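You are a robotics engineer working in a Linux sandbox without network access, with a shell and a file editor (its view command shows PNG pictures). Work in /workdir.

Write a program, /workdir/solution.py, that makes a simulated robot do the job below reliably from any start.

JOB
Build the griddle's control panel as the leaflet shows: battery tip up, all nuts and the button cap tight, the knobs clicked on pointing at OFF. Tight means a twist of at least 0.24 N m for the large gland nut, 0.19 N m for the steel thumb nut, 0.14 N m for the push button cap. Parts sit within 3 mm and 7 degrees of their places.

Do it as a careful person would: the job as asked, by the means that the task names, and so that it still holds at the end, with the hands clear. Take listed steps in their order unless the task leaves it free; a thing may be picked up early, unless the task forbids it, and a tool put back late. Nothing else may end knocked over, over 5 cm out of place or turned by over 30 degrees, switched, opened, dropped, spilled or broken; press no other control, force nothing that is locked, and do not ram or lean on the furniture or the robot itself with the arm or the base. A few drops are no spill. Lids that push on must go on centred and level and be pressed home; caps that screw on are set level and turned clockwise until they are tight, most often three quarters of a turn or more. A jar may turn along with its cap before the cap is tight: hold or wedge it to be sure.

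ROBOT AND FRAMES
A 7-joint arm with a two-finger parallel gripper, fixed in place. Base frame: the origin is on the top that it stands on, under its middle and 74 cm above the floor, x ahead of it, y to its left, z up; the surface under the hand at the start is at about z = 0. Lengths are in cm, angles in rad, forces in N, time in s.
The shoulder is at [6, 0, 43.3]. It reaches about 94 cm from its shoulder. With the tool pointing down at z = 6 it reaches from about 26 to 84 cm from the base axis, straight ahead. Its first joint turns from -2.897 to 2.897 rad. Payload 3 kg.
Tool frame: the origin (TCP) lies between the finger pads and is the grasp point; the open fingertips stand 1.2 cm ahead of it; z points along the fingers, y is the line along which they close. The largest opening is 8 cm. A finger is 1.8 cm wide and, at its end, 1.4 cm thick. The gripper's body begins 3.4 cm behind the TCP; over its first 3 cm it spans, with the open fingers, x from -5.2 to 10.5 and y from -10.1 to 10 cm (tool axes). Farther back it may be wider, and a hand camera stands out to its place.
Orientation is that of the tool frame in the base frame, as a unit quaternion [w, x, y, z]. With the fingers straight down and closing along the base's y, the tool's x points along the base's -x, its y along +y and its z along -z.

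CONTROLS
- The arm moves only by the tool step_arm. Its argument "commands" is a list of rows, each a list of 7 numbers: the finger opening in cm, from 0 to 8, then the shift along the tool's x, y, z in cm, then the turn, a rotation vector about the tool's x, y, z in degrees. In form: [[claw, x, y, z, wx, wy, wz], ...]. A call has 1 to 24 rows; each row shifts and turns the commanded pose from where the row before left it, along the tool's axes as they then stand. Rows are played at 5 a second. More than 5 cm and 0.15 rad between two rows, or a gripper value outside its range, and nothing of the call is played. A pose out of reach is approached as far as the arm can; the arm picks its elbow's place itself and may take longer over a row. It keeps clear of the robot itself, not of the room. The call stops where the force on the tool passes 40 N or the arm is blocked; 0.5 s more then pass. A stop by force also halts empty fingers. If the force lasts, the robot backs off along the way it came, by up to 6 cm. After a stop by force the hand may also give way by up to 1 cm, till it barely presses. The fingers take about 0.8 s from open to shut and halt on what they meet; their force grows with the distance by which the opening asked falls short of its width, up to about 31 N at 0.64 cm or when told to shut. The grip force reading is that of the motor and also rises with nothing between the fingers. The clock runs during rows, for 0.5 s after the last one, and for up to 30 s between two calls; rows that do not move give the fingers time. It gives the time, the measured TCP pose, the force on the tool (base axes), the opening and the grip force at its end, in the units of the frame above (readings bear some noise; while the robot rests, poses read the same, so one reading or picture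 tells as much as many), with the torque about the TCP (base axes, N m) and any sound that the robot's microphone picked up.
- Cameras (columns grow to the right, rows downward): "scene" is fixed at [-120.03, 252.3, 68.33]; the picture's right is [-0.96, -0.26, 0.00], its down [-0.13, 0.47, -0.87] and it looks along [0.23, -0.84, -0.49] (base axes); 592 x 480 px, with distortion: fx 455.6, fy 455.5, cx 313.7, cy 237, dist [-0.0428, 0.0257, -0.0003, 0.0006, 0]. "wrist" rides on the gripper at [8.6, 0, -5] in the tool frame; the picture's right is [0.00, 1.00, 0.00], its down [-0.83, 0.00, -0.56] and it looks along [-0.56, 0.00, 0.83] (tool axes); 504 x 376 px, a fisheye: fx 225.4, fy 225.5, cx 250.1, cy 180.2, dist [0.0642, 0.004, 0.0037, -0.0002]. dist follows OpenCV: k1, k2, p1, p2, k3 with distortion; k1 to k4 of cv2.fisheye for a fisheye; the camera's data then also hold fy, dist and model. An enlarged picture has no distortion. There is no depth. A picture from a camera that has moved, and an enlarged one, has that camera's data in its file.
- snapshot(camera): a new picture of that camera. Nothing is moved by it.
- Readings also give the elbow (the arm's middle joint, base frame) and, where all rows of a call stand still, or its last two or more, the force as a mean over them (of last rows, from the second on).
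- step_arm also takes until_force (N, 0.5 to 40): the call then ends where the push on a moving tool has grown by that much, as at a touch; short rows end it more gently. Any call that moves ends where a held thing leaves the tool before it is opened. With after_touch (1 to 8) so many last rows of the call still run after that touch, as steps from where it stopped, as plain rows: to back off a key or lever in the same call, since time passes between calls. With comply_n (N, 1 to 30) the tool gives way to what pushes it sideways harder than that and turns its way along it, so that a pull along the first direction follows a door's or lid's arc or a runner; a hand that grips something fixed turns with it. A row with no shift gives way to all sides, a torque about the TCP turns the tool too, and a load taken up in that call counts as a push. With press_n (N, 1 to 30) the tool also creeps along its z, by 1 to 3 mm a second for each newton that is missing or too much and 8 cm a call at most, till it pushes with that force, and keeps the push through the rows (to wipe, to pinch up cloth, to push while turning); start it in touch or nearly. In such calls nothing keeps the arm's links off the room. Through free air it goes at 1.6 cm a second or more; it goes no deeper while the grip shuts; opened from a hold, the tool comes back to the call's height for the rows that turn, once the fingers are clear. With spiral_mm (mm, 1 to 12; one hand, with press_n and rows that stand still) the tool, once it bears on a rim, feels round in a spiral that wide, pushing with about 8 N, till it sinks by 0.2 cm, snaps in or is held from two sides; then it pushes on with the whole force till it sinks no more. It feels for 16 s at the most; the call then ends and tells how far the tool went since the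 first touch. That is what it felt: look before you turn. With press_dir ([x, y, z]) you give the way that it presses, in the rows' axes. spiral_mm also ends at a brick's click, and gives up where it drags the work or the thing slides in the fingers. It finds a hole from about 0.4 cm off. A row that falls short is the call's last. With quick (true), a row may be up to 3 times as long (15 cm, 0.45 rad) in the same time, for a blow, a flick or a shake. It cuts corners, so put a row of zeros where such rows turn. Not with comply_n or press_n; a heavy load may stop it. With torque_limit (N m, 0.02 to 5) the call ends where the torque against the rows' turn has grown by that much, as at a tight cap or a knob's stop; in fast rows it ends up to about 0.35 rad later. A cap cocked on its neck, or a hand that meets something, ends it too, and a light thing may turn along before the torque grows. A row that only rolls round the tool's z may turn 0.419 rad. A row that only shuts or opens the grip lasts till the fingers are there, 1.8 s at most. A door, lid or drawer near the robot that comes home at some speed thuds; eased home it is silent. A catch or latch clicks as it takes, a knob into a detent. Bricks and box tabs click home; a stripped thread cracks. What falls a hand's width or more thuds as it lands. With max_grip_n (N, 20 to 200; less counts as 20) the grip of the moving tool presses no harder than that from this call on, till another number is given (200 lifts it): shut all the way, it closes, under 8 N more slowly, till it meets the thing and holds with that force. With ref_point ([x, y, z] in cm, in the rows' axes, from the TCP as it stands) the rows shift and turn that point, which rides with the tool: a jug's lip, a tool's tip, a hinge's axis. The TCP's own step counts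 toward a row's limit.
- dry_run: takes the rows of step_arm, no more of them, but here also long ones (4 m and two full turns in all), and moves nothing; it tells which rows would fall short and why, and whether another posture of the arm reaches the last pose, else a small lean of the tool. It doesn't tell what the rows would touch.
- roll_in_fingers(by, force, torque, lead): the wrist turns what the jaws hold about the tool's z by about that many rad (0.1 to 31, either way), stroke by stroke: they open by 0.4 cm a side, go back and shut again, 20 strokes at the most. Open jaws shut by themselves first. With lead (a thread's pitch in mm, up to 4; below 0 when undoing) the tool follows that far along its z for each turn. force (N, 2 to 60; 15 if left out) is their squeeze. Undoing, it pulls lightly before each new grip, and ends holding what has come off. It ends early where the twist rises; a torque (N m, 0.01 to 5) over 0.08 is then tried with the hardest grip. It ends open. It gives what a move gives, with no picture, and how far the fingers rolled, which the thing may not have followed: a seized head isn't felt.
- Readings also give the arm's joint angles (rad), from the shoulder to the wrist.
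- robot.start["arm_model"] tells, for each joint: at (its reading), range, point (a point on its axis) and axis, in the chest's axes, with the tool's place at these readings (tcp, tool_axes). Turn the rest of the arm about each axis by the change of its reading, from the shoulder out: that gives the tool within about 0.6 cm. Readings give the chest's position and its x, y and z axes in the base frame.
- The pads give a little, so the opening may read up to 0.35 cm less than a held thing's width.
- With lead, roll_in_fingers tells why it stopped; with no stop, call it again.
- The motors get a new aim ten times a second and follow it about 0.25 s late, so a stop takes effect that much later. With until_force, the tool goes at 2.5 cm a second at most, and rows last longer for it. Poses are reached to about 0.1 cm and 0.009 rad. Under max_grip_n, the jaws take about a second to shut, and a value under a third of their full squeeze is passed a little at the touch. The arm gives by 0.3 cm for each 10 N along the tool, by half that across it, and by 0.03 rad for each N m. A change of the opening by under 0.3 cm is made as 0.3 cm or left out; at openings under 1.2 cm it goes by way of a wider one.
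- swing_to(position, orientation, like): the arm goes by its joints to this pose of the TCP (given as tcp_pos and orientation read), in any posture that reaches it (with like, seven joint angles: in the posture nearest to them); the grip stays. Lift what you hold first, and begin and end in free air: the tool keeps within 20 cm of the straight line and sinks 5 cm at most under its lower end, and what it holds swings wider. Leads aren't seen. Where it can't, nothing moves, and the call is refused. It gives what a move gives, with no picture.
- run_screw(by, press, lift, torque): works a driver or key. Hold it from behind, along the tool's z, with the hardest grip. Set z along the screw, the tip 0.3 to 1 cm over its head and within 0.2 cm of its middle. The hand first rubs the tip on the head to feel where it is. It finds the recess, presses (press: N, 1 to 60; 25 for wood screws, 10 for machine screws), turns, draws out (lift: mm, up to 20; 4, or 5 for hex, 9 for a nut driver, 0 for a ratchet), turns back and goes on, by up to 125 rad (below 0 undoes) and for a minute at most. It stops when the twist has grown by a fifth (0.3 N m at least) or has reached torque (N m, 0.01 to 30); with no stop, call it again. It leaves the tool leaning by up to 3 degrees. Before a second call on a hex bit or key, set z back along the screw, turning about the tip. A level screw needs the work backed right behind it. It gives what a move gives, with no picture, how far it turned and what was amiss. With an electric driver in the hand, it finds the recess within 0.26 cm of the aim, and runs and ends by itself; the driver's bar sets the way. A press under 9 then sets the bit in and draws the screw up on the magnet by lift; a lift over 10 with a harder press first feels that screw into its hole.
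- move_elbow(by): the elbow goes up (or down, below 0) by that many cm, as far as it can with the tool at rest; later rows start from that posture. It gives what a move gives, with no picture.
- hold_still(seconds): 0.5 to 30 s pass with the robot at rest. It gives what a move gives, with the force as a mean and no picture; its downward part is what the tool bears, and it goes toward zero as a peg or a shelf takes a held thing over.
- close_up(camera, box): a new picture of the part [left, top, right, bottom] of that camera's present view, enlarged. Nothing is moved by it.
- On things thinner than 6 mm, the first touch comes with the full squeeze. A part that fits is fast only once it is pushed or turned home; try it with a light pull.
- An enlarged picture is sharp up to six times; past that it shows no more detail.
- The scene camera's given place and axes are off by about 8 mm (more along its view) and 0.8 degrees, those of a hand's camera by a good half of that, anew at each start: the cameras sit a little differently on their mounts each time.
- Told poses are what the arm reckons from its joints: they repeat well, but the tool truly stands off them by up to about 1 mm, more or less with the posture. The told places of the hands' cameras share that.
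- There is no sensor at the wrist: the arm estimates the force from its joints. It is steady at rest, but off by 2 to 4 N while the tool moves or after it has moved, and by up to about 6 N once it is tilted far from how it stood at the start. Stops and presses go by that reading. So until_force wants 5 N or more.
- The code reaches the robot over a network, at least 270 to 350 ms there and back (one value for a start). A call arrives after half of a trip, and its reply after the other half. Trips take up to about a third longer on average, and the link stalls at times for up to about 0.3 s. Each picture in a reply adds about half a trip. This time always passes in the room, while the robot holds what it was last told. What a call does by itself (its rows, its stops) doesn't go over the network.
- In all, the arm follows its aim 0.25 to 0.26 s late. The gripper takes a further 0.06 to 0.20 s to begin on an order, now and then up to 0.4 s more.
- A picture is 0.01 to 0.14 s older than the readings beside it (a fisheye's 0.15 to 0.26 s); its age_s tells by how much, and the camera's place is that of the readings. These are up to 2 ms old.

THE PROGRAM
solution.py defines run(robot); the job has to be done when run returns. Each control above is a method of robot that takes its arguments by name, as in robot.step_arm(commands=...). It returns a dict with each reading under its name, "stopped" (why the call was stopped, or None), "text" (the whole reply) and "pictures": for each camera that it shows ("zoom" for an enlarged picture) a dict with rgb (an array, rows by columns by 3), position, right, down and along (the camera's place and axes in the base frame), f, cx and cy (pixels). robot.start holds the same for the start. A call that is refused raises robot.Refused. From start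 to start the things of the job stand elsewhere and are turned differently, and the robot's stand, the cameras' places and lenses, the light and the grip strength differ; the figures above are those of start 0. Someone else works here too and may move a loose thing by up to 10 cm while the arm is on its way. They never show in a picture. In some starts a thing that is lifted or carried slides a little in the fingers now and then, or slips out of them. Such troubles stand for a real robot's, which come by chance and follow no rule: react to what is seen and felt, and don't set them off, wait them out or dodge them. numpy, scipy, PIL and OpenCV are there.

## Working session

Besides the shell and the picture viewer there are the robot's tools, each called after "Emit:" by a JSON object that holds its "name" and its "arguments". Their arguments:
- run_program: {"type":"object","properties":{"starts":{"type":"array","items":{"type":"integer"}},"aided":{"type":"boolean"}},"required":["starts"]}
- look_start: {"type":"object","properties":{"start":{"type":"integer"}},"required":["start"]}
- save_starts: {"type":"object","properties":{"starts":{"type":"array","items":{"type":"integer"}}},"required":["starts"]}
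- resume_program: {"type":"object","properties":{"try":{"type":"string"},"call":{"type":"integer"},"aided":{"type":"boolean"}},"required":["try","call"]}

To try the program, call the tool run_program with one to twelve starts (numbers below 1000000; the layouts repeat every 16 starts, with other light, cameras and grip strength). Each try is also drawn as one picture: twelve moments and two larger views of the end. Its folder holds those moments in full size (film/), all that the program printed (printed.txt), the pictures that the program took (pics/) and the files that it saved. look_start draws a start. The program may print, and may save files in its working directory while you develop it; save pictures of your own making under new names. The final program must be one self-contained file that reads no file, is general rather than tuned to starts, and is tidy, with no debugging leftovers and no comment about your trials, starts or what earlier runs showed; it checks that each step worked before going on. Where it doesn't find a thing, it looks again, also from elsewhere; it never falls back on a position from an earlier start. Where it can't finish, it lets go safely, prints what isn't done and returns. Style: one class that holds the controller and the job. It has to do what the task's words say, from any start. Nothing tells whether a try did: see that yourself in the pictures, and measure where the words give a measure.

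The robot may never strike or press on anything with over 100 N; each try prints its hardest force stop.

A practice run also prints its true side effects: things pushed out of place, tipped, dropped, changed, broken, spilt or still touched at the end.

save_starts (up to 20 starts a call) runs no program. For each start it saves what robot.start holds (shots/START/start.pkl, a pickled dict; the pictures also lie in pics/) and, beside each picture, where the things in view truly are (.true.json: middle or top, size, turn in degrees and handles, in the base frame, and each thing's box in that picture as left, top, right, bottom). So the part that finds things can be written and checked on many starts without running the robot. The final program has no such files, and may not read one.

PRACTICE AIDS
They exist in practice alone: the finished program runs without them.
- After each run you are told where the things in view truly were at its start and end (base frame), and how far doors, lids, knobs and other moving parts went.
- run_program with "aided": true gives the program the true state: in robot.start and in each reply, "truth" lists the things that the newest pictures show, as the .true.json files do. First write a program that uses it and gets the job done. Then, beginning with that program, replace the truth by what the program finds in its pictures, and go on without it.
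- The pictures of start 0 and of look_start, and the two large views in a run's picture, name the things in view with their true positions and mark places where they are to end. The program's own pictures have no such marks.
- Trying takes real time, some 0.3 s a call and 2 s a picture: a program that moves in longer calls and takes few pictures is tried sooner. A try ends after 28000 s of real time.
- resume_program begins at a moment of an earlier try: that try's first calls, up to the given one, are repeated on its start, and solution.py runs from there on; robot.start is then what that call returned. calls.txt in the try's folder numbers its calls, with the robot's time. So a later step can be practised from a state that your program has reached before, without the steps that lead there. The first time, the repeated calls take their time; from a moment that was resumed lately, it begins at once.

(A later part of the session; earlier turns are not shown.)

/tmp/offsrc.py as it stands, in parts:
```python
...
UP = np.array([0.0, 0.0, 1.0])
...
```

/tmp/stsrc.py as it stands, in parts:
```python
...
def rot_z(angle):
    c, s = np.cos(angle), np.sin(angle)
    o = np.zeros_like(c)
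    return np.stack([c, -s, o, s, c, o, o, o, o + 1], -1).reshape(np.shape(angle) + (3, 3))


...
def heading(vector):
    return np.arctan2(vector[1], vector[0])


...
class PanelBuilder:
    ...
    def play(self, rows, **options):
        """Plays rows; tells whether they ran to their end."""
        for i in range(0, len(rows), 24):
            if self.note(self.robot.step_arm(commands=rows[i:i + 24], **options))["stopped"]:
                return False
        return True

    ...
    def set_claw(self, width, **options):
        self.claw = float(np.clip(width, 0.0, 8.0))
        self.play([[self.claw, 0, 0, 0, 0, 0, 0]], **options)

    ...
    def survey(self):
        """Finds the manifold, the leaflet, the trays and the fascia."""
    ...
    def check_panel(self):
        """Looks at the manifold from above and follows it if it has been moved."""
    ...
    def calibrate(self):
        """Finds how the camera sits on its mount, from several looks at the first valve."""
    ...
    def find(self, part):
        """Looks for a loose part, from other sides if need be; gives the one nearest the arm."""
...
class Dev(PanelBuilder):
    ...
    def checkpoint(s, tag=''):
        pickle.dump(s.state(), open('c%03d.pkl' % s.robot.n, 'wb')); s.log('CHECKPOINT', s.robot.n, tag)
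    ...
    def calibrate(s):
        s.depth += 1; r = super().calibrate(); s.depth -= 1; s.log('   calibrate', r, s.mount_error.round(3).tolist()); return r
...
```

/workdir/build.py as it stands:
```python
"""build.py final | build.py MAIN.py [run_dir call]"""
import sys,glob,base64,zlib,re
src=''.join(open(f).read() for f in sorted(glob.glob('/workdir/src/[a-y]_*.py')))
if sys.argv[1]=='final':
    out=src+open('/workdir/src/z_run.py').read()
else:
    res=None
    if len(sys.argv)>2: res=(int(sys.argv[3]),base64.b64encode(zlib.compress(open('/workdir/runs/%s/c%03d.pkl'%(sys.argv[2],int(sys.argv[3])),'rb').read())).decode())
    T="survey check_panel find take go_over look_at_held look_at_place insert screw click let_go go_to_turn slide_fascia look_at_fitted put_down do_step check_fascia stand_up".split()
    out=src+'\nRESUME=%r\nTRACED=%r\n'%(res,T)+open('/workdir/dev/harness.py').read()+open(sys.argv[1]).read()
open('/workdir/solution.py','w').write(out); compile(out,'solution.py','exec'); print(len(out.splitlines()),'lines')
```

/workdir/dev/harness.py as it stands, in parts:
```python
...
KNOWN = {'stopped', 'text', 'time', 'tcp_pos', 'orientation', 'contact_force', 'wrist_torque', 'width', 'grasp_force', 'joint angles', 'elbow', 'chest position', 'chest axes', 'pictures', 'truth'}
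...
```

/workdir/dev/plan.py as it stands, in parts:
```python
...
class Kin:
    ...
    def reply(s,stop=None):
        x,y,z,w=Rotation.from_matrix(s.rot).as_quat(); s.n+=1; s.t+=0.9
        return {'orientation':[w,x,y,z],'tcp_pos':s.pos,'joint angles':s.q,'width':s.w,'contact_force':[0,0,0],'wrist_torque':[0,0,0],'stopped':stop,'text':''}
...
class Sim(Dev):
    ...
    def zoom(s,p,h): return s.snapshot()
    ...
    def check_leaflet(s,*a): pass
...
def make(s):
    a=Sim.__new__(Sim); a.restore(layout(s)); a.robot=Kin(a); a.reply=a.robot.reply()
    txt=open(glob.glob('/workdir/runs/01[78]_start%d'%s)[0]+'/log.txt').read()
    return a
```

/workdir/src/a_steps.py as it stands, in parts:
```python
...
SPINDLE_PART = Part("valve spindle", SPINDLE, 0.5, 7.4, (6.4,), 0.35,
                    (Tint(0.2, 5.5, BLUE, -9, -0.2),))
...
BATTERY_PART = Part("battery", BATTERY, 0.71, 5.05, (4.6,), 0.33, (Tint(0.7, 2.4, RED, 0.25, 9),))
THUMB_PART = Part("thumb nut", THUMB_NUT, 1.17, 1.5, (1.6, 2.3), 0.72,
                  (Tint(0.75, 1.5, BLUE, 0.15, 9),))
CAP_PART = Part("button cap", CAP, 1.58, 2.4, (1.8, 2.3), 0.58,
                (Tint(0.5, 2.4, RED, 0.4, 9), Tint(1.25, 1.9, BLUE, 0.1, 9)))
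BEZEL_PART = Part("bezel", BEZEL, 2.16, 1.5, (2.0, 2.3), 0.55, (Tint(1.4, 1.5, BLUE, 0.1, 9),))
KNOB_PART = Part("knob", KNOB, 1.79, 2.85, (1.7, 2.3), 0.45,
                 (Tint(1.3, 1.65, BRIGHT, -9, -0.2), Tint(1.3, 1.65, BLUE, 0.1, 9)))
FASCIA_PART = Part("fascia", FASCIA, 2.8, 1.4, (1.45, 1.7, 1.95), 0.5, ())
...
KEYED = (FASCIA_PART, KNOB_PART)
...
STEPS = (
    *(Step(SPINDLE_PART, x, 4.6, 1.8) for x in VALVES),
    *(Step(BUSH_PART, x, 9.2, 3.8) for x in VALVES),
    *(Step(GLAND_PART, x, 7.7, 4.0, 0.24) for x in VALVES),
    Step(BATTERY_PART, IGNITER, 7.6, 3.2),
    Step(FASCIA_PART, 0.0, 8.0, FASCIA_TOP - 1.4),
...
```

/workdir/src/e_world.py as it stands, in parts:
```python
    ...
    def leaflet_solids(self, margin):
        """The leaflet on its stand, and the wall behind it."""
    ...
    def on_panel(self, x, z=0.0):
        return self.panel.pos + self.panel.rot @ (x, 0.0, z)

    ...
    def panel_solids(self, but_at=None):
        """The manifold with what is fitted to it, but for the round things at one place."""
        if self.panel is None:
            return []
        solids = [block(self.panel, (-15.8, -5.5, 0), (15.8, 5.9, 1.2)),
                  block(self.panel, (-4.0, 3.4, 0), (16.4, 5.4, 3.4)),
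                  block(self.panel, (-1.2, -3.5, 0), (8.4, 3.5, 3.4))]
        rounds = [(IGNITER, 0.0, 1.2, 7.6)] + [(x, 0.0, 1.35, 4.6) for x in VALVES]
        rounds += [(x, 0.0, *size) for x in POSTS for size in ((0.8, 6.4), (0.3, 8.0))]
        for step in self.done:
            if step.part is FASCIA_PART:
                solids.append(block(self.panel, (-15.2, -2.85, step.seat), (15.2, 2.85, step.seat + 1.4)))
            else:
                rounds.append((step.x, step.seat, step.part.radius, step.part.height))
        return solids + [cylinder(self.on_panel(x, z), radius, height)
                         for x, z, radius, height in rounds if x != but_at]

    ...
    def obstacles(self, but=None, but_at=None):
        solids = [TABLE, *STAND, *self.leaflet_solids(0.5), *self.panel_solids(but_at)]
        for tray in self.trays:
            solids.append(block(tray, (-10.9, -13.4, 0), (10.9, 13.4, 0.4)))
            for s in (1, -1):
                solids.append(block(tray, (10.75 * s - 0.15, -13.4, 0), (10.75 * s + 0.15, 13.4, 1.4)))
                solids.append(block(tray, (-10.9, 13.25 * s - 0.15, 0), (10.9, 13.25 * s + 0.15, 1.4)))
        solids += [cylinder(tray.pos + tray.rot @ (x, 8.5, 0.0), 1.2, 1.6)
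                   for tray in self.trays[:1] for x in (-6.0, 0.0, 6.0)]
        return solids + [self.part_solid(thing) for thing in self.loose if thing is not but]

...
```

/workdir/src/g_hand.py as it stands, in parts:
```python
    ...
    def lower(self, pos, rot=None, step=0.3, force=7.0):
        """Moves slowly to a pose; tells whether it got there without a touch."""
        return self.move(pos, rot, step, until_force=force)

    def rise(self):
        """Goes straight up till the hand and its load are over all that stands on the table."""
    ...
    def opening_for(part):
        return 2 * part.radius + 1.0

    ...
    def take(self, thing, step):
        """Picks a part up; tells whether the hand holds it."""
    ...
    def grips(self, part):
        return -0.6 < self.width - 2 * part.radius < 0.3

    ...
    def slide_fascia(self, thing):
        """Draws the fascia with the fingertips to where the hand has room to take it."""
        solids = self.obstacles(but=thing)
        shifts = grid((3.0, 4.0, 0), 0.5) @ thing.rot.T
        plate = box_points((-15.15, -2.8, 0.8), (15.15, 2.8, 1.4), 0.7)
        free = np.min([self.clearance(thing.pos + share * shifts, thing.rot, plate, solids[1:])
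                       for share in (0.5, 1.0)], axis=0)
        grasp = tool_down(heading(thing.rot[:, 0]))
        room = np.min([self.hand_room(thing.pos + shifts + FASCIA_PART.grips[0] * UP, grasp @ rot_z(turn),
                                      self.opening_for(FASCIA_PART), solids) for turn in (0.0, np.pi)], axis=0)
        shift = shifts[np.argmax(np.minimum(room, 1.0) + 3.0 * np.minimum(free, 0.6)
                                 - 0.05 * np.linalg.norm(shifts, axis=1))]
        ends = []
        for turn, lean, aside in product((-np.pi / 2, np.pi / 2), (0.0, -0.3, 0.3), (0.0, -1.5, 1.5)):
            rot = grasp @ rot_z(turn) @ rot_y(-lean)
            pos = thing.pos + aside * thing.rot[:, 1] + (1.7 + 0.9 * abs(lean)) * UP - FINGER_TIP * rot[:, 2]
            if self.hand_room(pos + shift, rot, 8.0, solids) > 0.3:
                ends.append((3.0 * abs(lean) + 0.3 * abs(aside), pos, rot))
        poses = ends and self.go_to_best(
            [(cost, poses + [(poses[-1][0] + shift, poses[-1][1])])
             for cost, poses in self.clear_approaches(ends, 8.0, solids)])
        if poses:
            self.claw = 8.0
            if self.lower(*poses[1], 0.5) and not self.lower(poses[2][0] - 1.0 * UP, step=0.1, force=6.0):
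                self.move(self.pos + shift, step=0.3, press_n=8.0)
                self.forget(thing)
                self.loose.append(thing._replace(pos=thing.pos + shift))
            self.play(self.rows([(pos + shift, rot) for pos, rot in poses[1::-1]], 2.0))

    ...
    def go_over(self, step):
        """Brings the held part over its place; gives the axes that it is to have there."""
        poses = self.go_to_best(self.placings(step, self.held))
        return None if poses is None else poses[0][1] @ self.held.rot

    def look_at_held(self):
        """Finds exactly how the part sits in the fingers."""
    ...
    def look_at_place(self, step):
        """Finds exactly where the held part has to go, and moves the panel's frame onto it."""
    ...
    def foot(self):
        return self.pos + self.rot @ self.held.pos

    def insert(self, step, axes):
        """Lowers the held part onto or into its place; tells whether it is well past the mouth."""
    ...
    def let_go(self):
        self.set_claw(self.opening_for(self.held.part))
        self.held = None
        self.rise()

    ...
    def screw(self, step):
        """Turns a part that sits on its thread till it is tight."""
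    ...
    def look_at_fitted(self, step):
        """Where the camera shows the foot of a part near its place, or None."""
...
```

```bash
cd /workdir; python - <<'E'
def sub(f,a,b,n=1):
    s=open(f).read(); assert a in s,(f,a); open(f,'w').write(s.replace(a,b) if n==0 else s.replace(a,b,n))
sub('src/e_world.py',"*self.leaflet_solids(0.5)","*self.leaflet_solids(0.3)")
sub('src/e_world.py',"(16.4, 5.4, 3.4))","(16.4, 5.3, 3.3))")
sub('src/g_hand.py',"FASCIA_PART.grips[0] * UP, grasp","FASCIA_PART.grips[-1] * UP, grasp")
E
OMP_NUM_THREADS=1 timeout 570 python dev/playall.py 8 11; cat > t.py <<'E'
import sys; sys.path.insert(0,'dev')
from plan import *
for s,T,y in ((0,(55.4,14.3),-89),(5,(52.7,-26.3),-136),(6,(36.6,-55.7),-179),(12,(53.8,-25.5),-137),(14,(51.5,-28.6),-135)):
    a=make(s); print(s,((np.r_[T,0]-a.leaflet.pos)@a.leaflet.rot).round(2),np.degrees(heading(a.leaflet.rot[:,0])).round(1),y)
E
python t.py
cat > dev/e7.py <<'E'

def main(a):
    x = a.robot.start['tcp_pos'][0]
    views = a.survey(); a.check_panel(); a.calibrate(); a.check_leaflet(views); a.check_panel(); a.checkpoint('cal')
    which = 'A' if round(x, 2) in (29.94, 37.77, 41.86) else 'B'
    names = {'A': (BATTERY_PART, FASCIA_PART, THUMB_PART, CAP_PART), 'B': (SPINDLE_PART, FASCIA_PART, BEZEL_PART, KNOB_PART)}[which]
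    for step in STEPS:
        if step.part not in names: continue
        for _ in range(4):
            if a.take(a.find(step.part), step): break
        axes = a.go_over(step)
        if axes is None:
            print('no way over', step.part.name); return
        a.look_at_held(); a.look_at_place(step); a.checkpoint('over')
        if step.part in KEYED: axes = a.panel.rot
        else: axes = rot_z(heading(axes[:, 0]))
        ok = a.insert(step._replace(seat=step.seat - 0.5), axes)
        print(step.part.name, ok, 'foot', a.foot() - a.on_panel(step.x), a.force, bool(a.reply['stopped']))
        a.zoom(a.foot() + UP, 4.0); a.checkpoint('down')
        if step.torque:
            a.screw(step); t = []
            for i in range(12):
                a.play([[0, 0, 0, 0, 0, 0, 5]]); t.append((round(float(a.torque[2]), 2), a.width, a.reply.get('sound')))
            print('   more', [x[0] for x in t], [x[1] for x in t][::2], {x[2] for x in t})
            a.set_claw(a.opening_for(step.part)); a.rise()
        else:
            if step.part is KNOB_PART:
                for f in (12, 20, 28):
                    a.lower(a.pos - 1.0 * UP, step=0.1, force=f); print('   push', f, a.foot()[2].round(2), a.force, a.reply['stopped'] is not None, {k: v for k, v in a.reply.items() if k not in KNOWN and 'joints' not in k and 'stop' not in k})
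                a.lower(a.pos + 0.8 * UP, step=0.1, force=8); print('   pull', a.foot()[2], a.force, a.reply['stopped'] is not None)
            a.let_go()
        a.look_at_fitted(step); a.done.append(step); a.checkpoint('done')
    a.check_panel()
E
python build.py dev/e7.py
```

```text
8 t828 cpu31 vaF; vaF; se lean43; seF; gl n9F; gl n12F; baF; fa k1F; th lean20 n4; th n13F; bu n4F; beF; beF; knF; knF []
11 t773 cpu27 vaF; vaF; seF; seF; gl n8F; gl n9F; faF; th lean10 n4; th n9F; bu n4F; beF; beF; knF; knF []
0 [-0.15  9.66 -0.  ] -88.8 -89
5 [-0.1   9.66 -0.  ] -135.7 -136
6 [-0.11  9.78  0.  ] -179.3 -179
12 [-0.11  9.82 -0.  ] -137.0 -137
14 [ 0.03  9.74 -0.  ] -135.5 -135
1479 lines
```

Emit:
{"name": "run_program", "arguments": {"starts": [9,3,5,1]}}

```text
start 9: the program ran to its end; ended at 505 s after 275 calls; force stops 0; side effects: none; picture: runs/019_start9/film.png
truly, at the start (base frame, cm): gas manifold middle [38.5, 6.0, 4.0], turned -135.0 degrees; black fascia panel middle [49.5, -5.2, 0.7], turned -136.0 degrees; brass valve spindle middle [73.5, 19.8, 4.1], turned -135.0 degrees; white seal bush middle [69.2, 29.0, 1.2], turned -40.0 degrees; chrome bezel middle [20.3, -16.8, 1.2], turned -94.0 degrees; brass valve spindle middle [65.1, 11.3, 4.1], turned -135.0 degrees; white seal bush middle [60.5, 24.7, 1.2], turned -163.0 degrees; chrome bezel middle [18.5, -25.0, 1.2], turned -45.0 degrees; large gland nut middle [56.8, 31.0, 1.3], turned 19.0 degrees; steel thumb nut middle [29.8, -17.0, 1.2], turned -56.0 degrees; burner knob middle [27.5, -25.0, 1.8], turned -117.0 degrees; large gland nut middle [55.2, 17.5, 1.3], turned -154.0 degrees; steel thumb nut middle [14.8, -14.4, 1.2], turned -135.0 degrees; burner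 knob middle [23.5, -29.8, 1.8], turned -135.0 degrees
truly, at the end (base frame, cm): gas manifold middle [38.5, 6.0, 4.0], turned -135.0 degrees; black fascia panel middle [38.3, 6.2, 6.0], turned -135.0 degrees; brass valve spindle middle [73.5, 19.8, 4.1], turned -135.0 degrees; chrome bezel middle [20.3, -16.8, 1.2], turned -94.0 degrees; brass valve spindle middle [65.1, 11.3, 4.1], turned -135.0 degrees; chrome bezel middle [18.5, -25.0, 1.2], turned -45.0 degrees; large gland nut middle [56.8, 31.0, 1.3], turned 19.0 degrees; steel thumb nut middle [47.8, 15.8, 7.5], turned 172.0 degrees; burner knob middle [27.5, -25.0, 1.8], turned -117.0 degrees; large gland nut middle [55.2, 17.5, 1.3], turned -154.0 degrees; steel thumb nut middle [30.6, -2.8, 7.8], turned -66.0 degrees; burner knob middle [23.5, -29.8, 1.8], turned -135.0 degrees; push button cap middle [43.8, 11.7, 8.1], turned 153.0 degrees; control panel leaflet middle [60.3, -18.4, 13.3], turned -137.0 degrees; valve part tray middle [63.3, 21.6, 0.8], turned -135.0 degrees; knob tray middle [20.9, -20.9, 0.7], turned -135.0 degrees
battery True foot [0.02 0.03 4.6 ] [-0.4  1.6  0.1] False
fascia True foot [0.04 0.   5.24] [ 0.2  1.5 -2. ] True
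thumb nut True foot [-0.01 -0.04  7.39] [-0.7  1.   0.5] True
   more [-0.02, 0.05, 0.02, 0.23, 0.04, -0.04, -0.09, -0.04, 0.12, -0.02, 0.06, 0.02] [2.27, 2.27, 2.27, 2.27, 2.27, 2.27] {None}
thumb nut False foot [ 0.04 -0.    7.73] [-0.7  0.8  0.1] True
   more [-0.02, -0.03, -0.04, -0.04, -0.11, -0.01, -0.03, 0.04, 0.01, -0.04, -0.03, 0.01] [0.0, 0.0, 0.0, 0.0, 0.0, 0.0] {None}
button cap True foot [0.   0.03 7.22] [-0.6  1.8  1.5] True
   more [0.23, 0.27, 0.28, 0.59, 0.66, 0.52, 0.32, 0.3, 0.11, 0.07, 0.84, 0.59] [3.01, 3.01, 3.04, 3.1, 3.04, 3.01] {None}
calls 272 time 505 cpu 62

start 3: the program ran to its end; ended at 682 s after 393 calls; force stops 0; side effects: none; picture: runs/019_start3/film.png
truly, at the start (base frame, cm): gas manifold middle [30.9, -2.3, 4.0], turned -139.0 degrees; black fascia panel middle [42.5, -13.7, 0.7], turned -140.0 degrees; brass valve spindle middle [66.5, 12.8, 4.1], turned -135.0 degrees; white seal bush middle [58.1, 21.1, 1.2], turned -18.0 degrees; chrome bezel middle [17.5, -25.7, 1.2], turned 140.0 degrees; brass valve spindle middle [58.0, 4.3, 4.1], turned -135.0 degrees; white seal bush middle [57.2, 12.3, 1.2], turned -10.0 degrees; chrome bezel middle [10.3, -30.8, 1.2], turned -135.0 degrees; red igniter battery middle [64.3, 6.7, 2.9], turned -72.0 degrees; large gland nut middle [52.7, 24.5, 1.3], turned -179.0 degrees; steel thumb nut middle [14.8, -16.6, 1.2], turned -95.0 degrees; burner knob middle [22.8, -30.5, 1.8], turned -135.0 degrees; large gland nut middle [47.4, 17.0, 1.3], turned -135.0 degrees; steel thumb nut middle [10.5, -23.5, 1.2], turned -20.0 degrees; burner knob middle [16.9, -34.4, 1.8], turned -31.0 degrees; push button cap middle [3.1, -26.2, 1.6], turned -135.0 degrees
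truly, at the end (base frame, cm): gas manifold middle [31.0, -2.3, 4.0], turned -138.0 degrees; black fascia panel middle [30.8, -2.2, 6.0], turned -139.0 degrees; brass valve spindle middle [66.5, 12.8, 4.1], turned -135.0 degrees; white seal bush middle [58.1, 21.1, 1.2], turned -18.0 degrees; chrome bezel middle [17.5, -25.7, 1.2], turned 140.0 degrees; brass valve spindle middle [58.0, 4.3, 4.1], turned -135.0 degrees; chrome bezel middle [10.3, -30.8, 1.2], turned -135.0 degrees; large gland nut middle [52.7, 24.5, 1.3], turned -179.0 degrees; steel thumb nut middle [40.9, 6.8, 7.9], turned -144.0 degrees; burner knob middle [22.8, -30.5, 1.8], turned -135.0 degrees; large gland nut middle [47.4, 17.0, 1.3], turned -135.0 degrees; steel thumb nut middle [20.7, -11.1, 7.5], turned -30.0 degrees; burner knob middle [16.9, -34.4, 1.8], turned -31.0 degrees; push button cap middle [36.7, 3.0, 8.1], turned -75.0 degrees; control panel leaflet middle [55.0, -26.8, 13.3], turned -128.0 degrees; valve part tray middle [56.2, 14.5, 0.8], turned -135.0 degrees
battery True foot [ 0.03 -0.04  4.55] [-0.2  1.7  3.6] False
fascia True foot [-0.02 -0.1   5.3 ] [ 0.2 -0.1  1. ] True
thumb nut False foot [-0.04  0.01  8.07] [-2.3 -1.6  4.8] True
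   more [-0.08, 0.01, 0.04, 0.02, -0.04, -0.01, 0.01, 0.04, -0.05, -0.01, -0.03, 0.02] [2.26, 2.26, 2.26, 2.26, 2.26, 2.26] {None}
thumb nut True foot [ 0.05 -0.06  7.43] [-0.1  1.5  4.2] True
   more [0.05, 0.1, 0.06, 0.15, 0.18, 0.13, 0.15, 0.16, 0.18, 0.13, 0.2, 0.16] [2.26, 2.26, 2.26, 2.26, 2.26, 2.26] {None}
button cap True foot [ 0.03 -0.05  7.33] [-0.1 -1.2  3.9] True
   more [0.39, 0.76, 0.55, 0.45, 0.38, 0.31, 0.17, 0.14, 0.48, 0.69, 0.54, 0.39] [3.0, 3.07, 3.11, 3.07, 3.03, 3.11] {None}
calls 379 time 681 cpu 69

start 5: the program ran to its end; ended at 414 s after 218 calls; force stops 1, the hardest at 40 N; side effects: none; picture: runs/019_start5/film.png
truly, at the start (base frame, cm): gas manifold middle [32.4, -2.3, 4.0], turned -137.0 degrees; black fascia panel middle [43.3, -12.5, 0.7], turned -132.0 degrees; brass valve spindle middle [67.1, 12.2, 4.1], turned -135.0 degrees; white seal bush middle [58.8, 24.5, 1.2], turned 147.0 degrees; chrome bezel middle [21.2, -23.3, 1.2], turned -112.0 degrees; brass valve spindle middle [58.6, 3.7, 4.1], turned -135.0 degrees; white seal bush middle [54.2, 20.0, 1.2], turned 96.0 degrees; red igniter battery middle [62.3, 2.6, 2.9], turned 40.0 degrees; large gland nut middle [59.7, 17.6, 1.3], turned 63.0 degrees; burner knob middle [22.8, -30.5, 1.8], turned -135.0 degrees; large gland nut middle [48.5, 13.8, 1.3], turned -82.0 degrees; control panel leaflet middle [52.7, -26.3, 13.3], turned -136.0 degrees; valve part tray middle [56.9, 14.0, 0.8], turned -135.0 degrees
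truly, at the end (base frame, cm): gas manifold middle [36.3, -5.5, 4.0], turned -126.0 degrees; black fascia panel middle [36.1, -5.4, 6.0], turned -126.0 degrees; brass valve spindle middle [31.9, -11.1, 5.5], turned -51.0 degrees; white seal bush middle [58.8, 24.5, 1.2], turned 147.0 degrees; chrome bezel middle [36.1, -5.3, 6.9], turned 7.0 degrees; white seal bush middle [54.2, 20.0, 1.2], turned 95.0 degrees; chrome bezel middle [31.8, -11.1, 6.9], turned -127.0 degrees; red igniter battery middle [62.2, 2.5, 2.9], turned 40.0 degrees; large gland nut middle [59.7, 17.6, 1.3], turned 63.0 degrees; steel thumb nut middle [16.5, -19.5, 1.2], turned 0.0 degrees; burner knob middle [36.1, -5.3, 9.3], turned -140.0 degrees; large gland nut middle [48.4, 13.8, 1.3], turned -82.0 degrees; steel thumb nut middle [7.8, -21.5, 1.2], turned -135.0 degrees; burner knob middle [21.5, -2.5, 1.4], turned -123.0 degrees; push button cap middle [5.4, -25.3, 1.6], turned 42.0 degrees; control panel leaflet middle [52.7, -26.3, 13.3], turned -136.0 degrees
valve spindle True foot [0.03 0.07 1.84] [-1.3 -1.1  1. ] True
valve spindle True foot [-0.01  0.1   1.81] [-1.2  1.5  0.5] True
fascia True foot [-0.    0.    5.23] [-0.1  1.3 -1.7] True
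bezel True foot [-0.    0.01  6.17] [-0.2 -0.1 -0.2] True
bezel True foot [ 0.02 -0.06  6.15] [-0.4  0.1  1.5] True
knob True foot [-0.03  0.03  8.16] [ 0.9 -0.8 -0.6] True
   push 12 8.15 [0.7 0.3 0. ] True {}
   push 20 8.04 [ 0.3 -0.1 -0.9] True {'heard': 'snap'}
   push 28 7.74 [-0.6  1.8 20.6] False {}
   pull 7.742129208490019 [-0.8  0.9 -5.6] False
knob True foot [ 0.   -0.06  6.7 ] [ 0.  -0.2  1.2] False
   push 12 5.96 [-0.9  0.6  5.8] False {}
   push 20 4.74 [-2.1  2.8  1.9] False {}
   push 28 4.2 [-2.4  2.5 15.1] False {}
   pull 4.544229332280178 [-3.5  3.  -1.2] False
calls 210 time 412 cpu 65

start 1: the program ran to its end; ended at 358 s after 195 calls; force stops 0; side effects: none; picture: runs/019_start1/film.png
truly, at the start (base frame, cm): gas manifold middle [24.1, 25.6, 4.0], turned -80.0 degrees; black fascia panel middle [37.3, 25.0, 0.7], turned -92.0 degrees; brass valve spindle middle [38.0, 61.0, 4.1], turned -90.0 degrees; white seal bush middle [17.7, 55.3, 1.2], turned 140.0 degrees; chrome bezel middle [30.9, -1.4, 1.2], turned -23.0 degrees; brass valve spindle middle [38.0, 49.0, 4.1], turned -90.0 degrees; white seal bush middle [29.1, 46.9, 1.2], turned 44.0 degrees; chrome bezel middle [29.0, -9.5, 1.2], turned -90.0 degrees; red igniter battery middle [38.0, 55.0, 2.9], turned -90.0 degrees; large gland nut middle [22.4, 62.9, 1.3], turned -33.0 degrees; steel thumb nut middle [20.7, 1.5, 1.2], turned -90.0 degrees; burner knob middle [37.7, -0.5, 1.8], turned -90.0 degrees; large gland nut middle [21.9, 47.3, 1.3], turned -30.0 degrees; steel thumb nut middle [20.7, -4.7, 1.2], turned -90.0 degrees; burner knob middle [39.2, -13.5, 1.8], turned 3.0 degrees; push button cap middle [22.5, -13.8, 1.6], turned -161.0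 degrees
truly, at the end (base frame, cm): gas manifold middle [24.2, 25.6, 4.0], turned -80.0 degrees; black fascia panel middle [23.9, 25.6, 6.0], turned -80.0 degrees; white seal bush middle [17.7, 55.3, 1.2], turned 139.0 degrees; chrome bezel middle [23.9, 25.5, 6.9], turned 18.0 degrees; white seal bush middle [29.0, 46.8, 1.2], turned 44.0 degrees; chrome bezel middle [25.1, 18.5, 6.9], turned -21.0 degrees; red igniter battery middle [38.0, 54.9, 2.9], turned -90.0 degrees; large gland nut middle [22.4, 62.9, 1.3], turned -34.0 degrees; steel thumb nut middle [20.7, 1.5, 1.2], turned -90.0 degrees; burner knob middle [23.9, 25.6, 9.3], turned 27.0 degrees; large gland nut middle [21.8, 47.3, 1.3], turned -30.0 degrees; steel thumb nut middle [20.7, -4.7, 1.2], turned -90.0 degrees; burner knob middle [25.1, 18.5, 9.3], turned -78.0 degrees; push button cap middle [22.5, -13.8, 1.6], turned -161.0 degrees; valve part tray middle [29.5, 54.9, 0.8], turned -90.0 degrees; control panel leaflet middle [56.4, 27.0, 13.3], turned -89.0 degrees
valve spindle True foot [0.02 0.01 1.78] [ 0.4 -0.1  1.4] True
valve spindle True foot [-0.01  0.06  1.77] [ 1.1 -1.   0.8] True
fascia True foot [-0.04  0.02  5.27] [-1.  -0.6 -2.3] True
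bezel True foot [-0.06  0.04  6.78] [ 0.8 -0.1  2.5] True
bezel True foot [0.02 0.06 6.16] [ 0.5 -0.5  1.4] True
knob True foot [0.07 0.11 8.09] [1.5 0.8 0.5] True
   push 12 8.09 [1.1 0.6 0.8] True {}
   push 20 7.97 [ 0.4  3.8 -0.9] True {'heard': 'snap'}
   push 28 7.97 [ 2.6 -0.2 26.1] False {}
   pull 7.967691319477635 [2.9 1.7 5.2] False
knob True foot [-0.05  0.03  8.16] [0.8 0.5 1.5] True
   push 12 8.16 [ 0.9 -0.1  0.2] True {}
   push 20 8.06 [0.5 0.5 0.6] True {'heard': 'snap'}
   push 28 8.06 [0.8 0.1 0.6] True {}
   pull 8.061927632222325 [ 0.4  0.4 -0.7] True
calls 190 time 357 cpu 52
```

```bash
cd /workdir; f=runs/019_start5/log.txt; grep -n "STOP" $f | cut -c1-170 | head -20; n=$(grep -n "at 40" $f | head -1 | cut -d: -f1); sed -n "$((n-22)),$((n+45))p" $f | sed "s/{'stops so far[^}]*}//" | cut -c1-170
```

```text
69:  #44 t94 step until=7.0 17r c0.0 [0.00 0.01 4.07 0d] > 32.22 -2.01 8.21 F -1 -1 1.0 Tz 0.12 w0.96 STOP in row 16: the force on the tool changed by as much as was aske
110:  #66 t130 step until=7.0 17r c0.0 [0.01 -0.03 4.17 0d] > 26.97 -7.00 8.27 F -1 2 0.5 Tz 0.16 w0.96 STOP in row 15: the force on the tool changed by as much as was as
133:  #77 t155 step until=6.0 24r c8.0 [-0.04 -0.00 2.38 0d] > 43.35 -12.64 2.61 F -0 0 0.9 Tz 0.11 w7.99 STOP in row 23: the force on the tool changed by as much as was 
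150:  #86 t180 step until=6.0 24r c8.0 [-0.02 -0.07 2.35 0d] > 42.66 -11.90 2.61 F -1 0 0.8 Tz 0.14 w7.99 STOP in row 23: the force on the tool changed by as much as was 
190:  #109 t221 step until=7.0 17r c0.0 [0.00 -0.03 4.16 0d] > 33.26 -1.10 7.13 F -0 1 -1.7 Tz -0.06 w5.59 STOP in row 16: the force on the tool changed by as much as was
238:  #129 t261 step until=7.0 19r c0.0 [-0.01 -0.01 4.63 0d] > 32.06 -2.02 8.17 F -0 -0 -0.2 Tz 0.09 w4.27 STOP in row 17: the force on the tool changed by as much as wa
275:  #149 t298 step until=7.0 19r c0.0 [-0.02 -0.02 4.61 0d] > 26.92 -7.08 8.10 F -0 0 1.5 Tz 0.00 w4.26 STOP in row 17: the force on the tool changed by as much as was 
317:  #170 t336 step until=7.0 12r c0.0 [-0.00 -0.02 2.93 0d] > 32.16 -2.20 9.72 F 1 -1 -0.6 Tz -0.25 w3.50 STOP in row 8: the force on the tool changed by as much as was
320:  #172 t339 step until=12 10r c0.0 [-0.00 -0.01 1.00 0d] > 32.17 -2.21 9.71 F 1 0 0.0 Tz -0.10 w3.50 STOP in row 6: the force on the tool changed by as much as was as
321:  #173 t341 step until=20 10r c0.0 [-0.00 -0.00 1.00 0d] > 32.19 -2.16 9.60 F 0 -0 -0.9 Tz 0.00 w3.50 STOP in row 8: the force on the tool changed by as much as was a
333:  #179 t352 swin  > 34.96 -5.23 12.39 F -5 6 -2.5 Tz -0.16 w4.75 STOP e on the tool passed its limit at 40 N (the readings are from after the stop); the {'stops so fa
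> look_at_place ('knob', 0.0)
     locate station v168 s0.49 32.26 -2.16 0.00 d 0.08 -0.02 -0.00 yaw -0.0 tilt 0.0
< look_at_place True cpu 0.6 ('held', array([0.08, 0.05, 1.56]), array([-0.,  0., -1.]))
CHECKPOINT 168 over
> insert ('knob', 0.0) 
  #169 t334 step 2r c0.0 [-0.06 -0.03 3.93 12d] > 32.17 -2.19 11.19 F -0 -0 -1.7 Tz -0.05 w3.50  
  #170 t336 step until=7.0 12r c0.0 [-0.00 -0.02 2.93 0d] > 32.16 -2.20 9.72 F 1 -1 -0.6 Tz -0.25 w3.50 STOP in row 8: the force on the tool changed by as much as was ask
< insert True cpu 0.0 ('held', array([0.08, 0.05, 1.56]), array([-0.,  0., -1.]))
CHECKPOINT 171 down
  #172 t339 step until=12 10r c0.0 [-0.00 -0.01 1.00 0d] > 32.17 -2.21 9.71 F 1 0 0.0 Tz -0.10 w3.50 STOP in row 6: the force on the tool changed by as much as was asked;
  #173 t341 step until=20 10r c0.0 [-0.00 -0.00 1.00 0d] > 32.19 -2.16 9.60 F 0 -0 -0.9 Tz 0.00 w3.50 STOP in row 8: the force on the tool changed by as much as was asked
  #174 t344 step until=28 10r c0.0 [-0.00 -0.01 1.00 0d] > 32.19 -2.19 9.30 F -1 2 20.6 Tz -0.25 w3.51  
  #175 t347 step until=8 9r c0.0 [0.00 0.00 -0.80 0d] > 32.19 -2.19 9.30 F -1 1 -5.6 Tz -0.31 w3.50  
> let_go
  #176 t348 step 1r c4.6 [0.00 0.00 0.00 0d] > 32.19 -2.19 9.30 F -0 -0 -1.5 Tz -0.15 w4.60  
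  #177 t350 step 2r c4.6 [-0.00 0.02 -2.63 0d] > 32.14 -2.19 12.05 F 1 1 -2.5 Tz -0.15 w4.60  
< let_go None cpu 0.0 
> look_at_fitted ('knob', 0.0)
     locate station v178 s0.60 32.29 -2.14 0.46 d 0.02 0.02 0.46 yaw -0.0 tilt 0.0
< look_at_fitted  cpu 0.2 
CHECKPOINT 178 done
> find knob
  #179 t352 swin  > 34.96 -5.23 12.39 F -5 6 -2.5 Tz -0.16 w4.75 STOP e on the tool passed its limit at 40 N (the readings are from after the stop); the 
  #180 swing 41.6 -23.4 23.2
  #181 swing 15.7 -34.2 28.0
     locate TRAY v182 s0.78 14.27 -28.55 -0.00 d 0.10 -0.01 -0.00 yaw -133.9 tilt 0.0
   stock: gland nut [48.6 13.6  0.4]; gland nut [59.8 17.5  0.4]; seal bush [54.3 19.9  0.4]; seal bush [58.9 24.3  0.4]; battery [62.5  2.4  0.4]; button cap [  5.3 -25.
< find  cpu 0.6 
> take ('knob', array([  6.21, -33.1 ,   0.4 ])) ('knob', 7.2)
  #183 swing 22.4 -33.3 25.4
  #184 swing 16.8 -32.2 19.7
  #185 swing 6.2 -33.1 11.2
     locate KNOB v187 s0.58 6.21 -33.05 0.40 d -0.00 0.05 0.00 yaw 67.0 tilt 0.0
     fit POINTER v187 s0.58 6.22 -33.05 0.41 d 0.01 0.00 0.01 yaw 63.8 tilt 0.0
  #188 t371 step until=7.0 15r c4.6 [0.08 -0.04 7.39 -0d] > 6.24 -33.03 3.85 F -0 -0 0.1 Tz 0.04 w4.61  
  #189 t373 step until=7.0 6r c4.6 [-0.03 -0.00 1.75 0d] > 6.25 -32.99 2.10 F -2 -0 -0.8 Tz 0.13 w4.61  
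  #190 t375 step 1r c0.0 [0.00 0.00 0.00 0d] > 6.26 -32.99 2.09 F -2 -0 -0.8 Tz 0.12 w3.49  
  #191 t377 step 6r c0.0 [-0.08 0.00 -9.91 0d] > 6.19 -33.05 11.99 F 0 1 -2.8 Tz -0.09 w3.49  
< take True cpu 1.5 ('held', array([-0.07, -0.01,  1.69]), array([-0.,  0., -1.]))
> go_over ('knob', 7.2)
  #192 swing 19.6 -16.8 17.4
   REFUSED swing_to  it found no way there; nothing moved
  #193 swing 23.1 -13.8 16.3
  #194 swing 26.9 -7.2 15.3
< go_over  cpu 0.1 ('held', array([-0.07, -0.01,  1.69]), array([-0.,  0., -1.]))
> look_at_held
     locate KNOB v196 s0.60 27.01 -7.12 13.64 d -0.01 -0.01 0.07 yaw -136.3 tilt 0.1
     fit POINTER v196 s0.53 27.01 -7.12 13.64 d 0.00 -0.00 -0.00 yaw -136.5 tilt 0.1
< look_at_held True cpu 0.7 ('held', array([-0.06, -0.01,  1.62]), array([-0.01,  0.01, -1.  ]))
> look_at_place ('knob', 7.2)
     locate station v197 s0.07 27.73 -7.45 0.00 d 0.68 -0.32 0.00 yaw -0.0 tilt 0.0
< look_at_place False cpu 0.6 ('held', array([-0.06, -0.01,  1.62]), array([-0.01,  0.01, -1.  ]))
CHECKPOINT 197 over
> insert ('knob', 7.2) 
  #198 t388 step 1r c0.0 [-0.00 -0.06 3.94 -0d] > 26.99 -7.20 11.25 F -1 1 -1.2 Tz -0.15 w3.49  
  #199 t391 step until=7.0 12r c0.0 [0.00 -0.02 2.93 0d] > 27.01 -7.22 8.32 F 0 -0 1.2 Tz -0.04 w3.49  
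< insert True cpu 0.0 ('held', array([-0.06, -0.01,  1.62]), array([-0.01,  0.01, -1.  ]))
CHECKPOINT 200 down
  #201 t395 step until=12 10r c0.0 [0.00 -0.01 1.00 0d] > 27.03 -7.22 7.58 F -1 1 5.8 Tz 0.00 w3.49  
  #202 t398 step until=20 10r c0.0 [0.00 0.00 1.00 0d] > 26.97 -7.20 6.36 F -2 3 1.9 Tz -0.09 w3.49  
  #203 t401 step until=28 10r c0.0 [0.00 -0.01 1.00 0d] > 26.98 -7.17 5.82 F -2 2 15.1 Tz -0.01 w3.49  
  #204 t403 step until=8 8r c0.0 [-0.00 -0.01 -0.80 0d] > 26.99 -7.18 6.16 F -4 3 -1.2 Tz -0.01 w3.49  
> let_go
  #205 t404 step 1r c4.6 [0.00 0.00 0.00 0d] > 26.83 -6.98 6.12 F -7 8 -0.2 Tz 0.05 w4.35  
  #206 t406 step 3r c4.6 [0.00 0.04 -6.95 0d] > 27.05 -7.22 13.16 F 1 0 -2.1 Tz -0.09 w4.59  
< let_go None cpu 0.0 
> look_at_fitted ('knob', 7.2)
     locate station v207 s0.03 27.06 -7.14 0.77 d 0.01 -0.01 0.77 yaw 0.0 tilt 0.0
```

View /workdir/runs/019_start5/film.png

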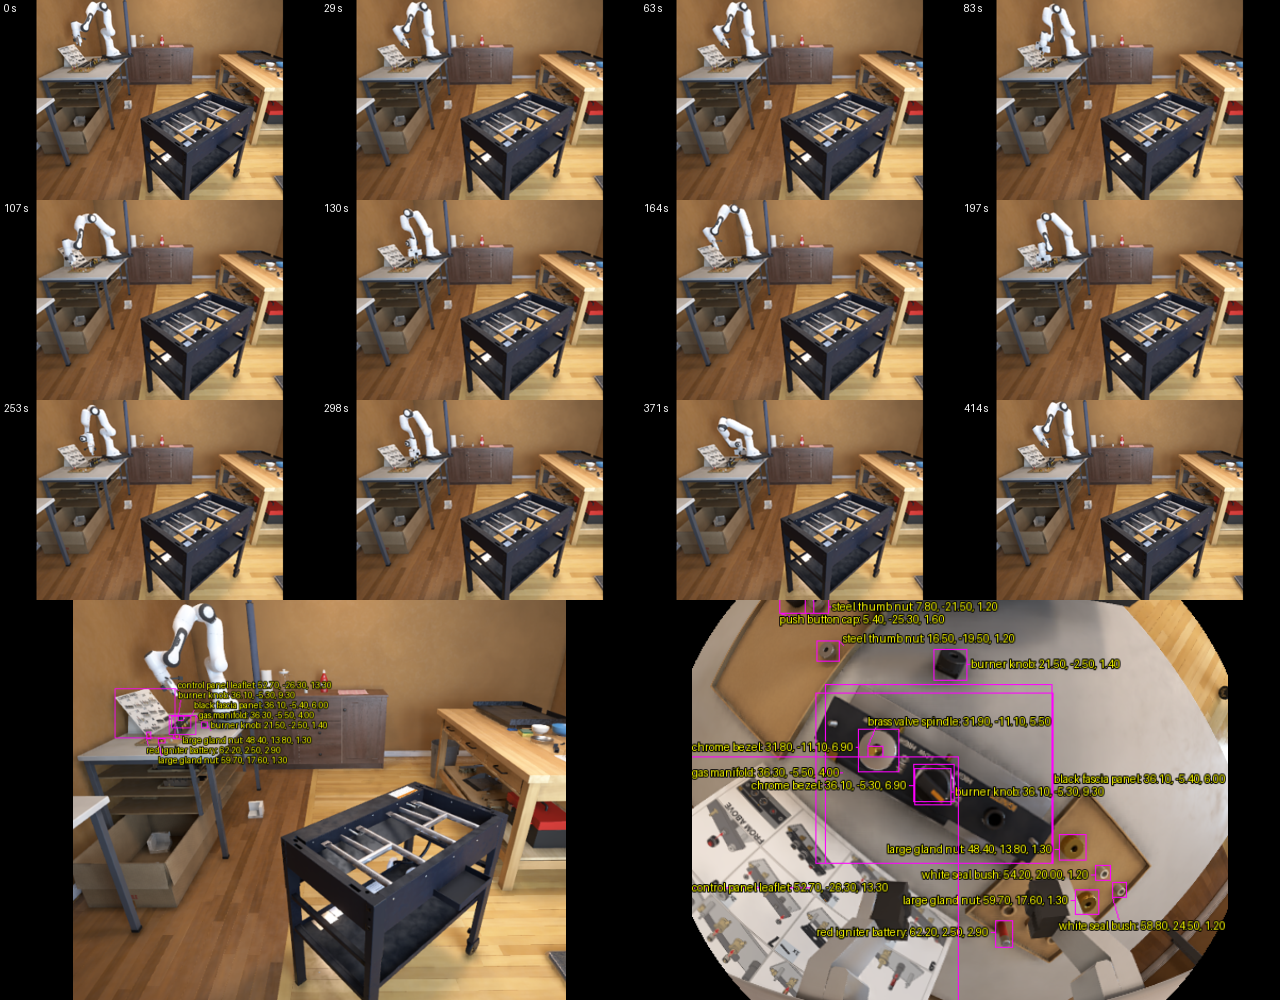

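```bash
cd /workdir; cl(){ sed "s/{'stops so far[^}]*}//; s/STOP in row \([0-9]*\): the/STOP \1/; s/array//g" | cut -c1-150; }; f=runs/019_start5/log.txt; sed -n 122,165p $f | cl; echo ======; f=runs/019_start1/log.txt; grep -n "POINTER\|'knob'" $f | cl | head -24
```

```text
> check_fascia
  #71 swing 49.0 -14.3 24.1
     hunt FASCIA v72 s0.90 43.38 -12.67 -0.00 d -0.07 -0.24 -0.00 yaw -132.0 tilt 0.0
     fit FASCIA v72 s0.90 43.38 -12.67 -0.00 d 0.00 0.00 -0.00 yaw -132.0 tilt 0.0
     fit LEAFLET v73 s0.75 45.96 -19.51 0.00 d -0.11 -0.03 -0.00 yaw -135.5 tilt 0.0
< check_fascia None cpu 1.2 
< find  cpu 1.2 
> take ('fascia', ([ 43.38, -12.67,  -0.  ])) ('fascia', 0.0)
> slide_fascia ('fascia', ([ 43.38, -12.67,  -0.  ]))
  #74 swing 43.4 -12.6 11.2
  #76 t150 step until=7.0 14r c8.0 [-0.03 -0.04 6.64 0d] > 43.35 -12.63 4.58 F -1 0 -0.1 Tz -0.04 w7.99  
  #77 t155 step until=6.0 24r c8.0 [-0.04 -0.00 2.38 0d] > 43.35 -12.64 2.61 F -0 0 0.9 Tz 0.11 w7.99 STOP 23 force on the tool changed by as much as 
  #78 t158 step press=8.0 9r c8.0 [2.50 0.01 -0.00 0d] > 41.72 -11.13 2.60 F 2 -2 8.5 Tz -0.19 w7.97  
  #79 t160 step 6r c8.0 [0.23 -0.03 -8.60 0d] > 41.32 -10.87 10.79 F -1 0 -1.5 Tz -0.06 w7.99  
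< slide_fascia None cpu 3.4 
< take False cpu 3.5 
> find fascia
> check_fascia
  #80 swing 47.2 -12.7 24.1
     hunt FASCIA v81 s0.80 42.56 -11.86 -0.00 d 1.03 -0.86 0.00 yaw -131.9 tilt 0.0
     fit FASCIA v81 s0.90 42.63 -11.92 -0.00 d 0.07 -0.06 -0.00 yaw -132.4 tilt 0.0
     fit LEAFLET v82 s0.83 45.93 -19.46 0.00 d -0.02 0.05 -0.00 yaw -135.5 tilt 0.0
< check_fascia None cpu 1.0 
< find  cpu 1.0 
> take ('fascia', ([ 42.63, -11.92,  -0.  ])) ('fascia', 0.0)
> slide_fascia ('fascia', ([ 42.63, -11.92,  -0.  ]))
  #83 swing 42.6 -11.9 11.2
  #85 t174 step until=7.0 14r c8.0 [0.01 0.04 6.60 0d] > 42.67 -11.85 4.64 F -0 0 0.4 Tz 0.00 w7.99  
  #86 t180 step until=6.0 24r c8.0 [-0.02 -0.07 2.35 0d] > 42.66 -11.90 2.61 F -1 0 0.8 Tz 0.14 w7.99 STOP 23 force on the tool changed by as much as 
  #87 t182 step press=8.0 5r c8.0 [1.50 -0.00 0.00 0d] > 41.72 -10.98 2.58 F 4 -3 9.3 Tz -0.04 w7.97  
  #88 t184 step 6r c8.0 [0.19 -0.08 -8.62 -0d] > 41.36 -10.85 10.84 F -0 -1 -3.7 Tz -0.03 w7.99  
< slide_fascia None cpu 3.4 
< take False cpu 3.4 
> find fascia
> check_fascia
  #89 swing 47.2 -12.6 24.0
     hunt FASCIA v90 s0.90 42.20 -11.51 0.00 d 0.68 -0.60 0.00 yaw -132.3 tilt 0.0
     fit FASCIA v90 s0.90 42.20 -11.51 0.00 d -0.00 0.00 0.00 yaw -132.3 tilt 0.0
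     fit LEAFLET v91 s0.83 45.96 -19.47 0.00 d 0.02 -0.01 0.00 yaw -135.5 tilt 0.0
< check_fascia None cpu 1.1 
< find  cpu 1.1 
> take ('fascia', ([ 42.2 , -11.51,   0.  ])) ('fascia', 0.0)
  #92 swing 43.2 -10.4 11.2
     locate FASCIA v94 s0.88 42.21 -11.42 -0.00 d 0.01 0.09 -0.00 yaw -132.4 tilt 0.0
======
254:> take ('knob', ([37.88, -0.66,  0.4 ])) ('knob', 0.0)
257:     fit POINTER v143 s0.55 37.72 -0.57 0.42 d 0.00 -0.01 0.02 yaw -93.0 tilt 0.0
263:> go_over ('knob', 0.0)
268:     fit POINTER v150 s0.40 24.04 25.47 13.56 d 0.00 -0.00 0.00 yaw 175.6 tilt 0.0
270:> look_at_place ('knob', 0.0)
274:> insert ('knob', 0.0) 
288:> look_at_fitted ('knob', 0.0)
298:> take ('knob', ([ 39.33, -13.78,   0.4 ])) ('knob', 7.2)
301:     fit POINTER v168 s0.65 39.26 -13.59 0.42 d -0.01 0.00 0.02 yaw 4.4 tilt 0.0
307:> go_over ('knob', 7.2)
316:     fit POINTER v177 s0.56 25.17 18.50 13.63 d -0.00 -0.00 -0.00 yaw -83.1 tilt 0.3
318:> look_at_place ('knob', 7.2)
322:> insert ('knob', 7.2) 
335:> look_at_fitted ('knob', 7.2)
```

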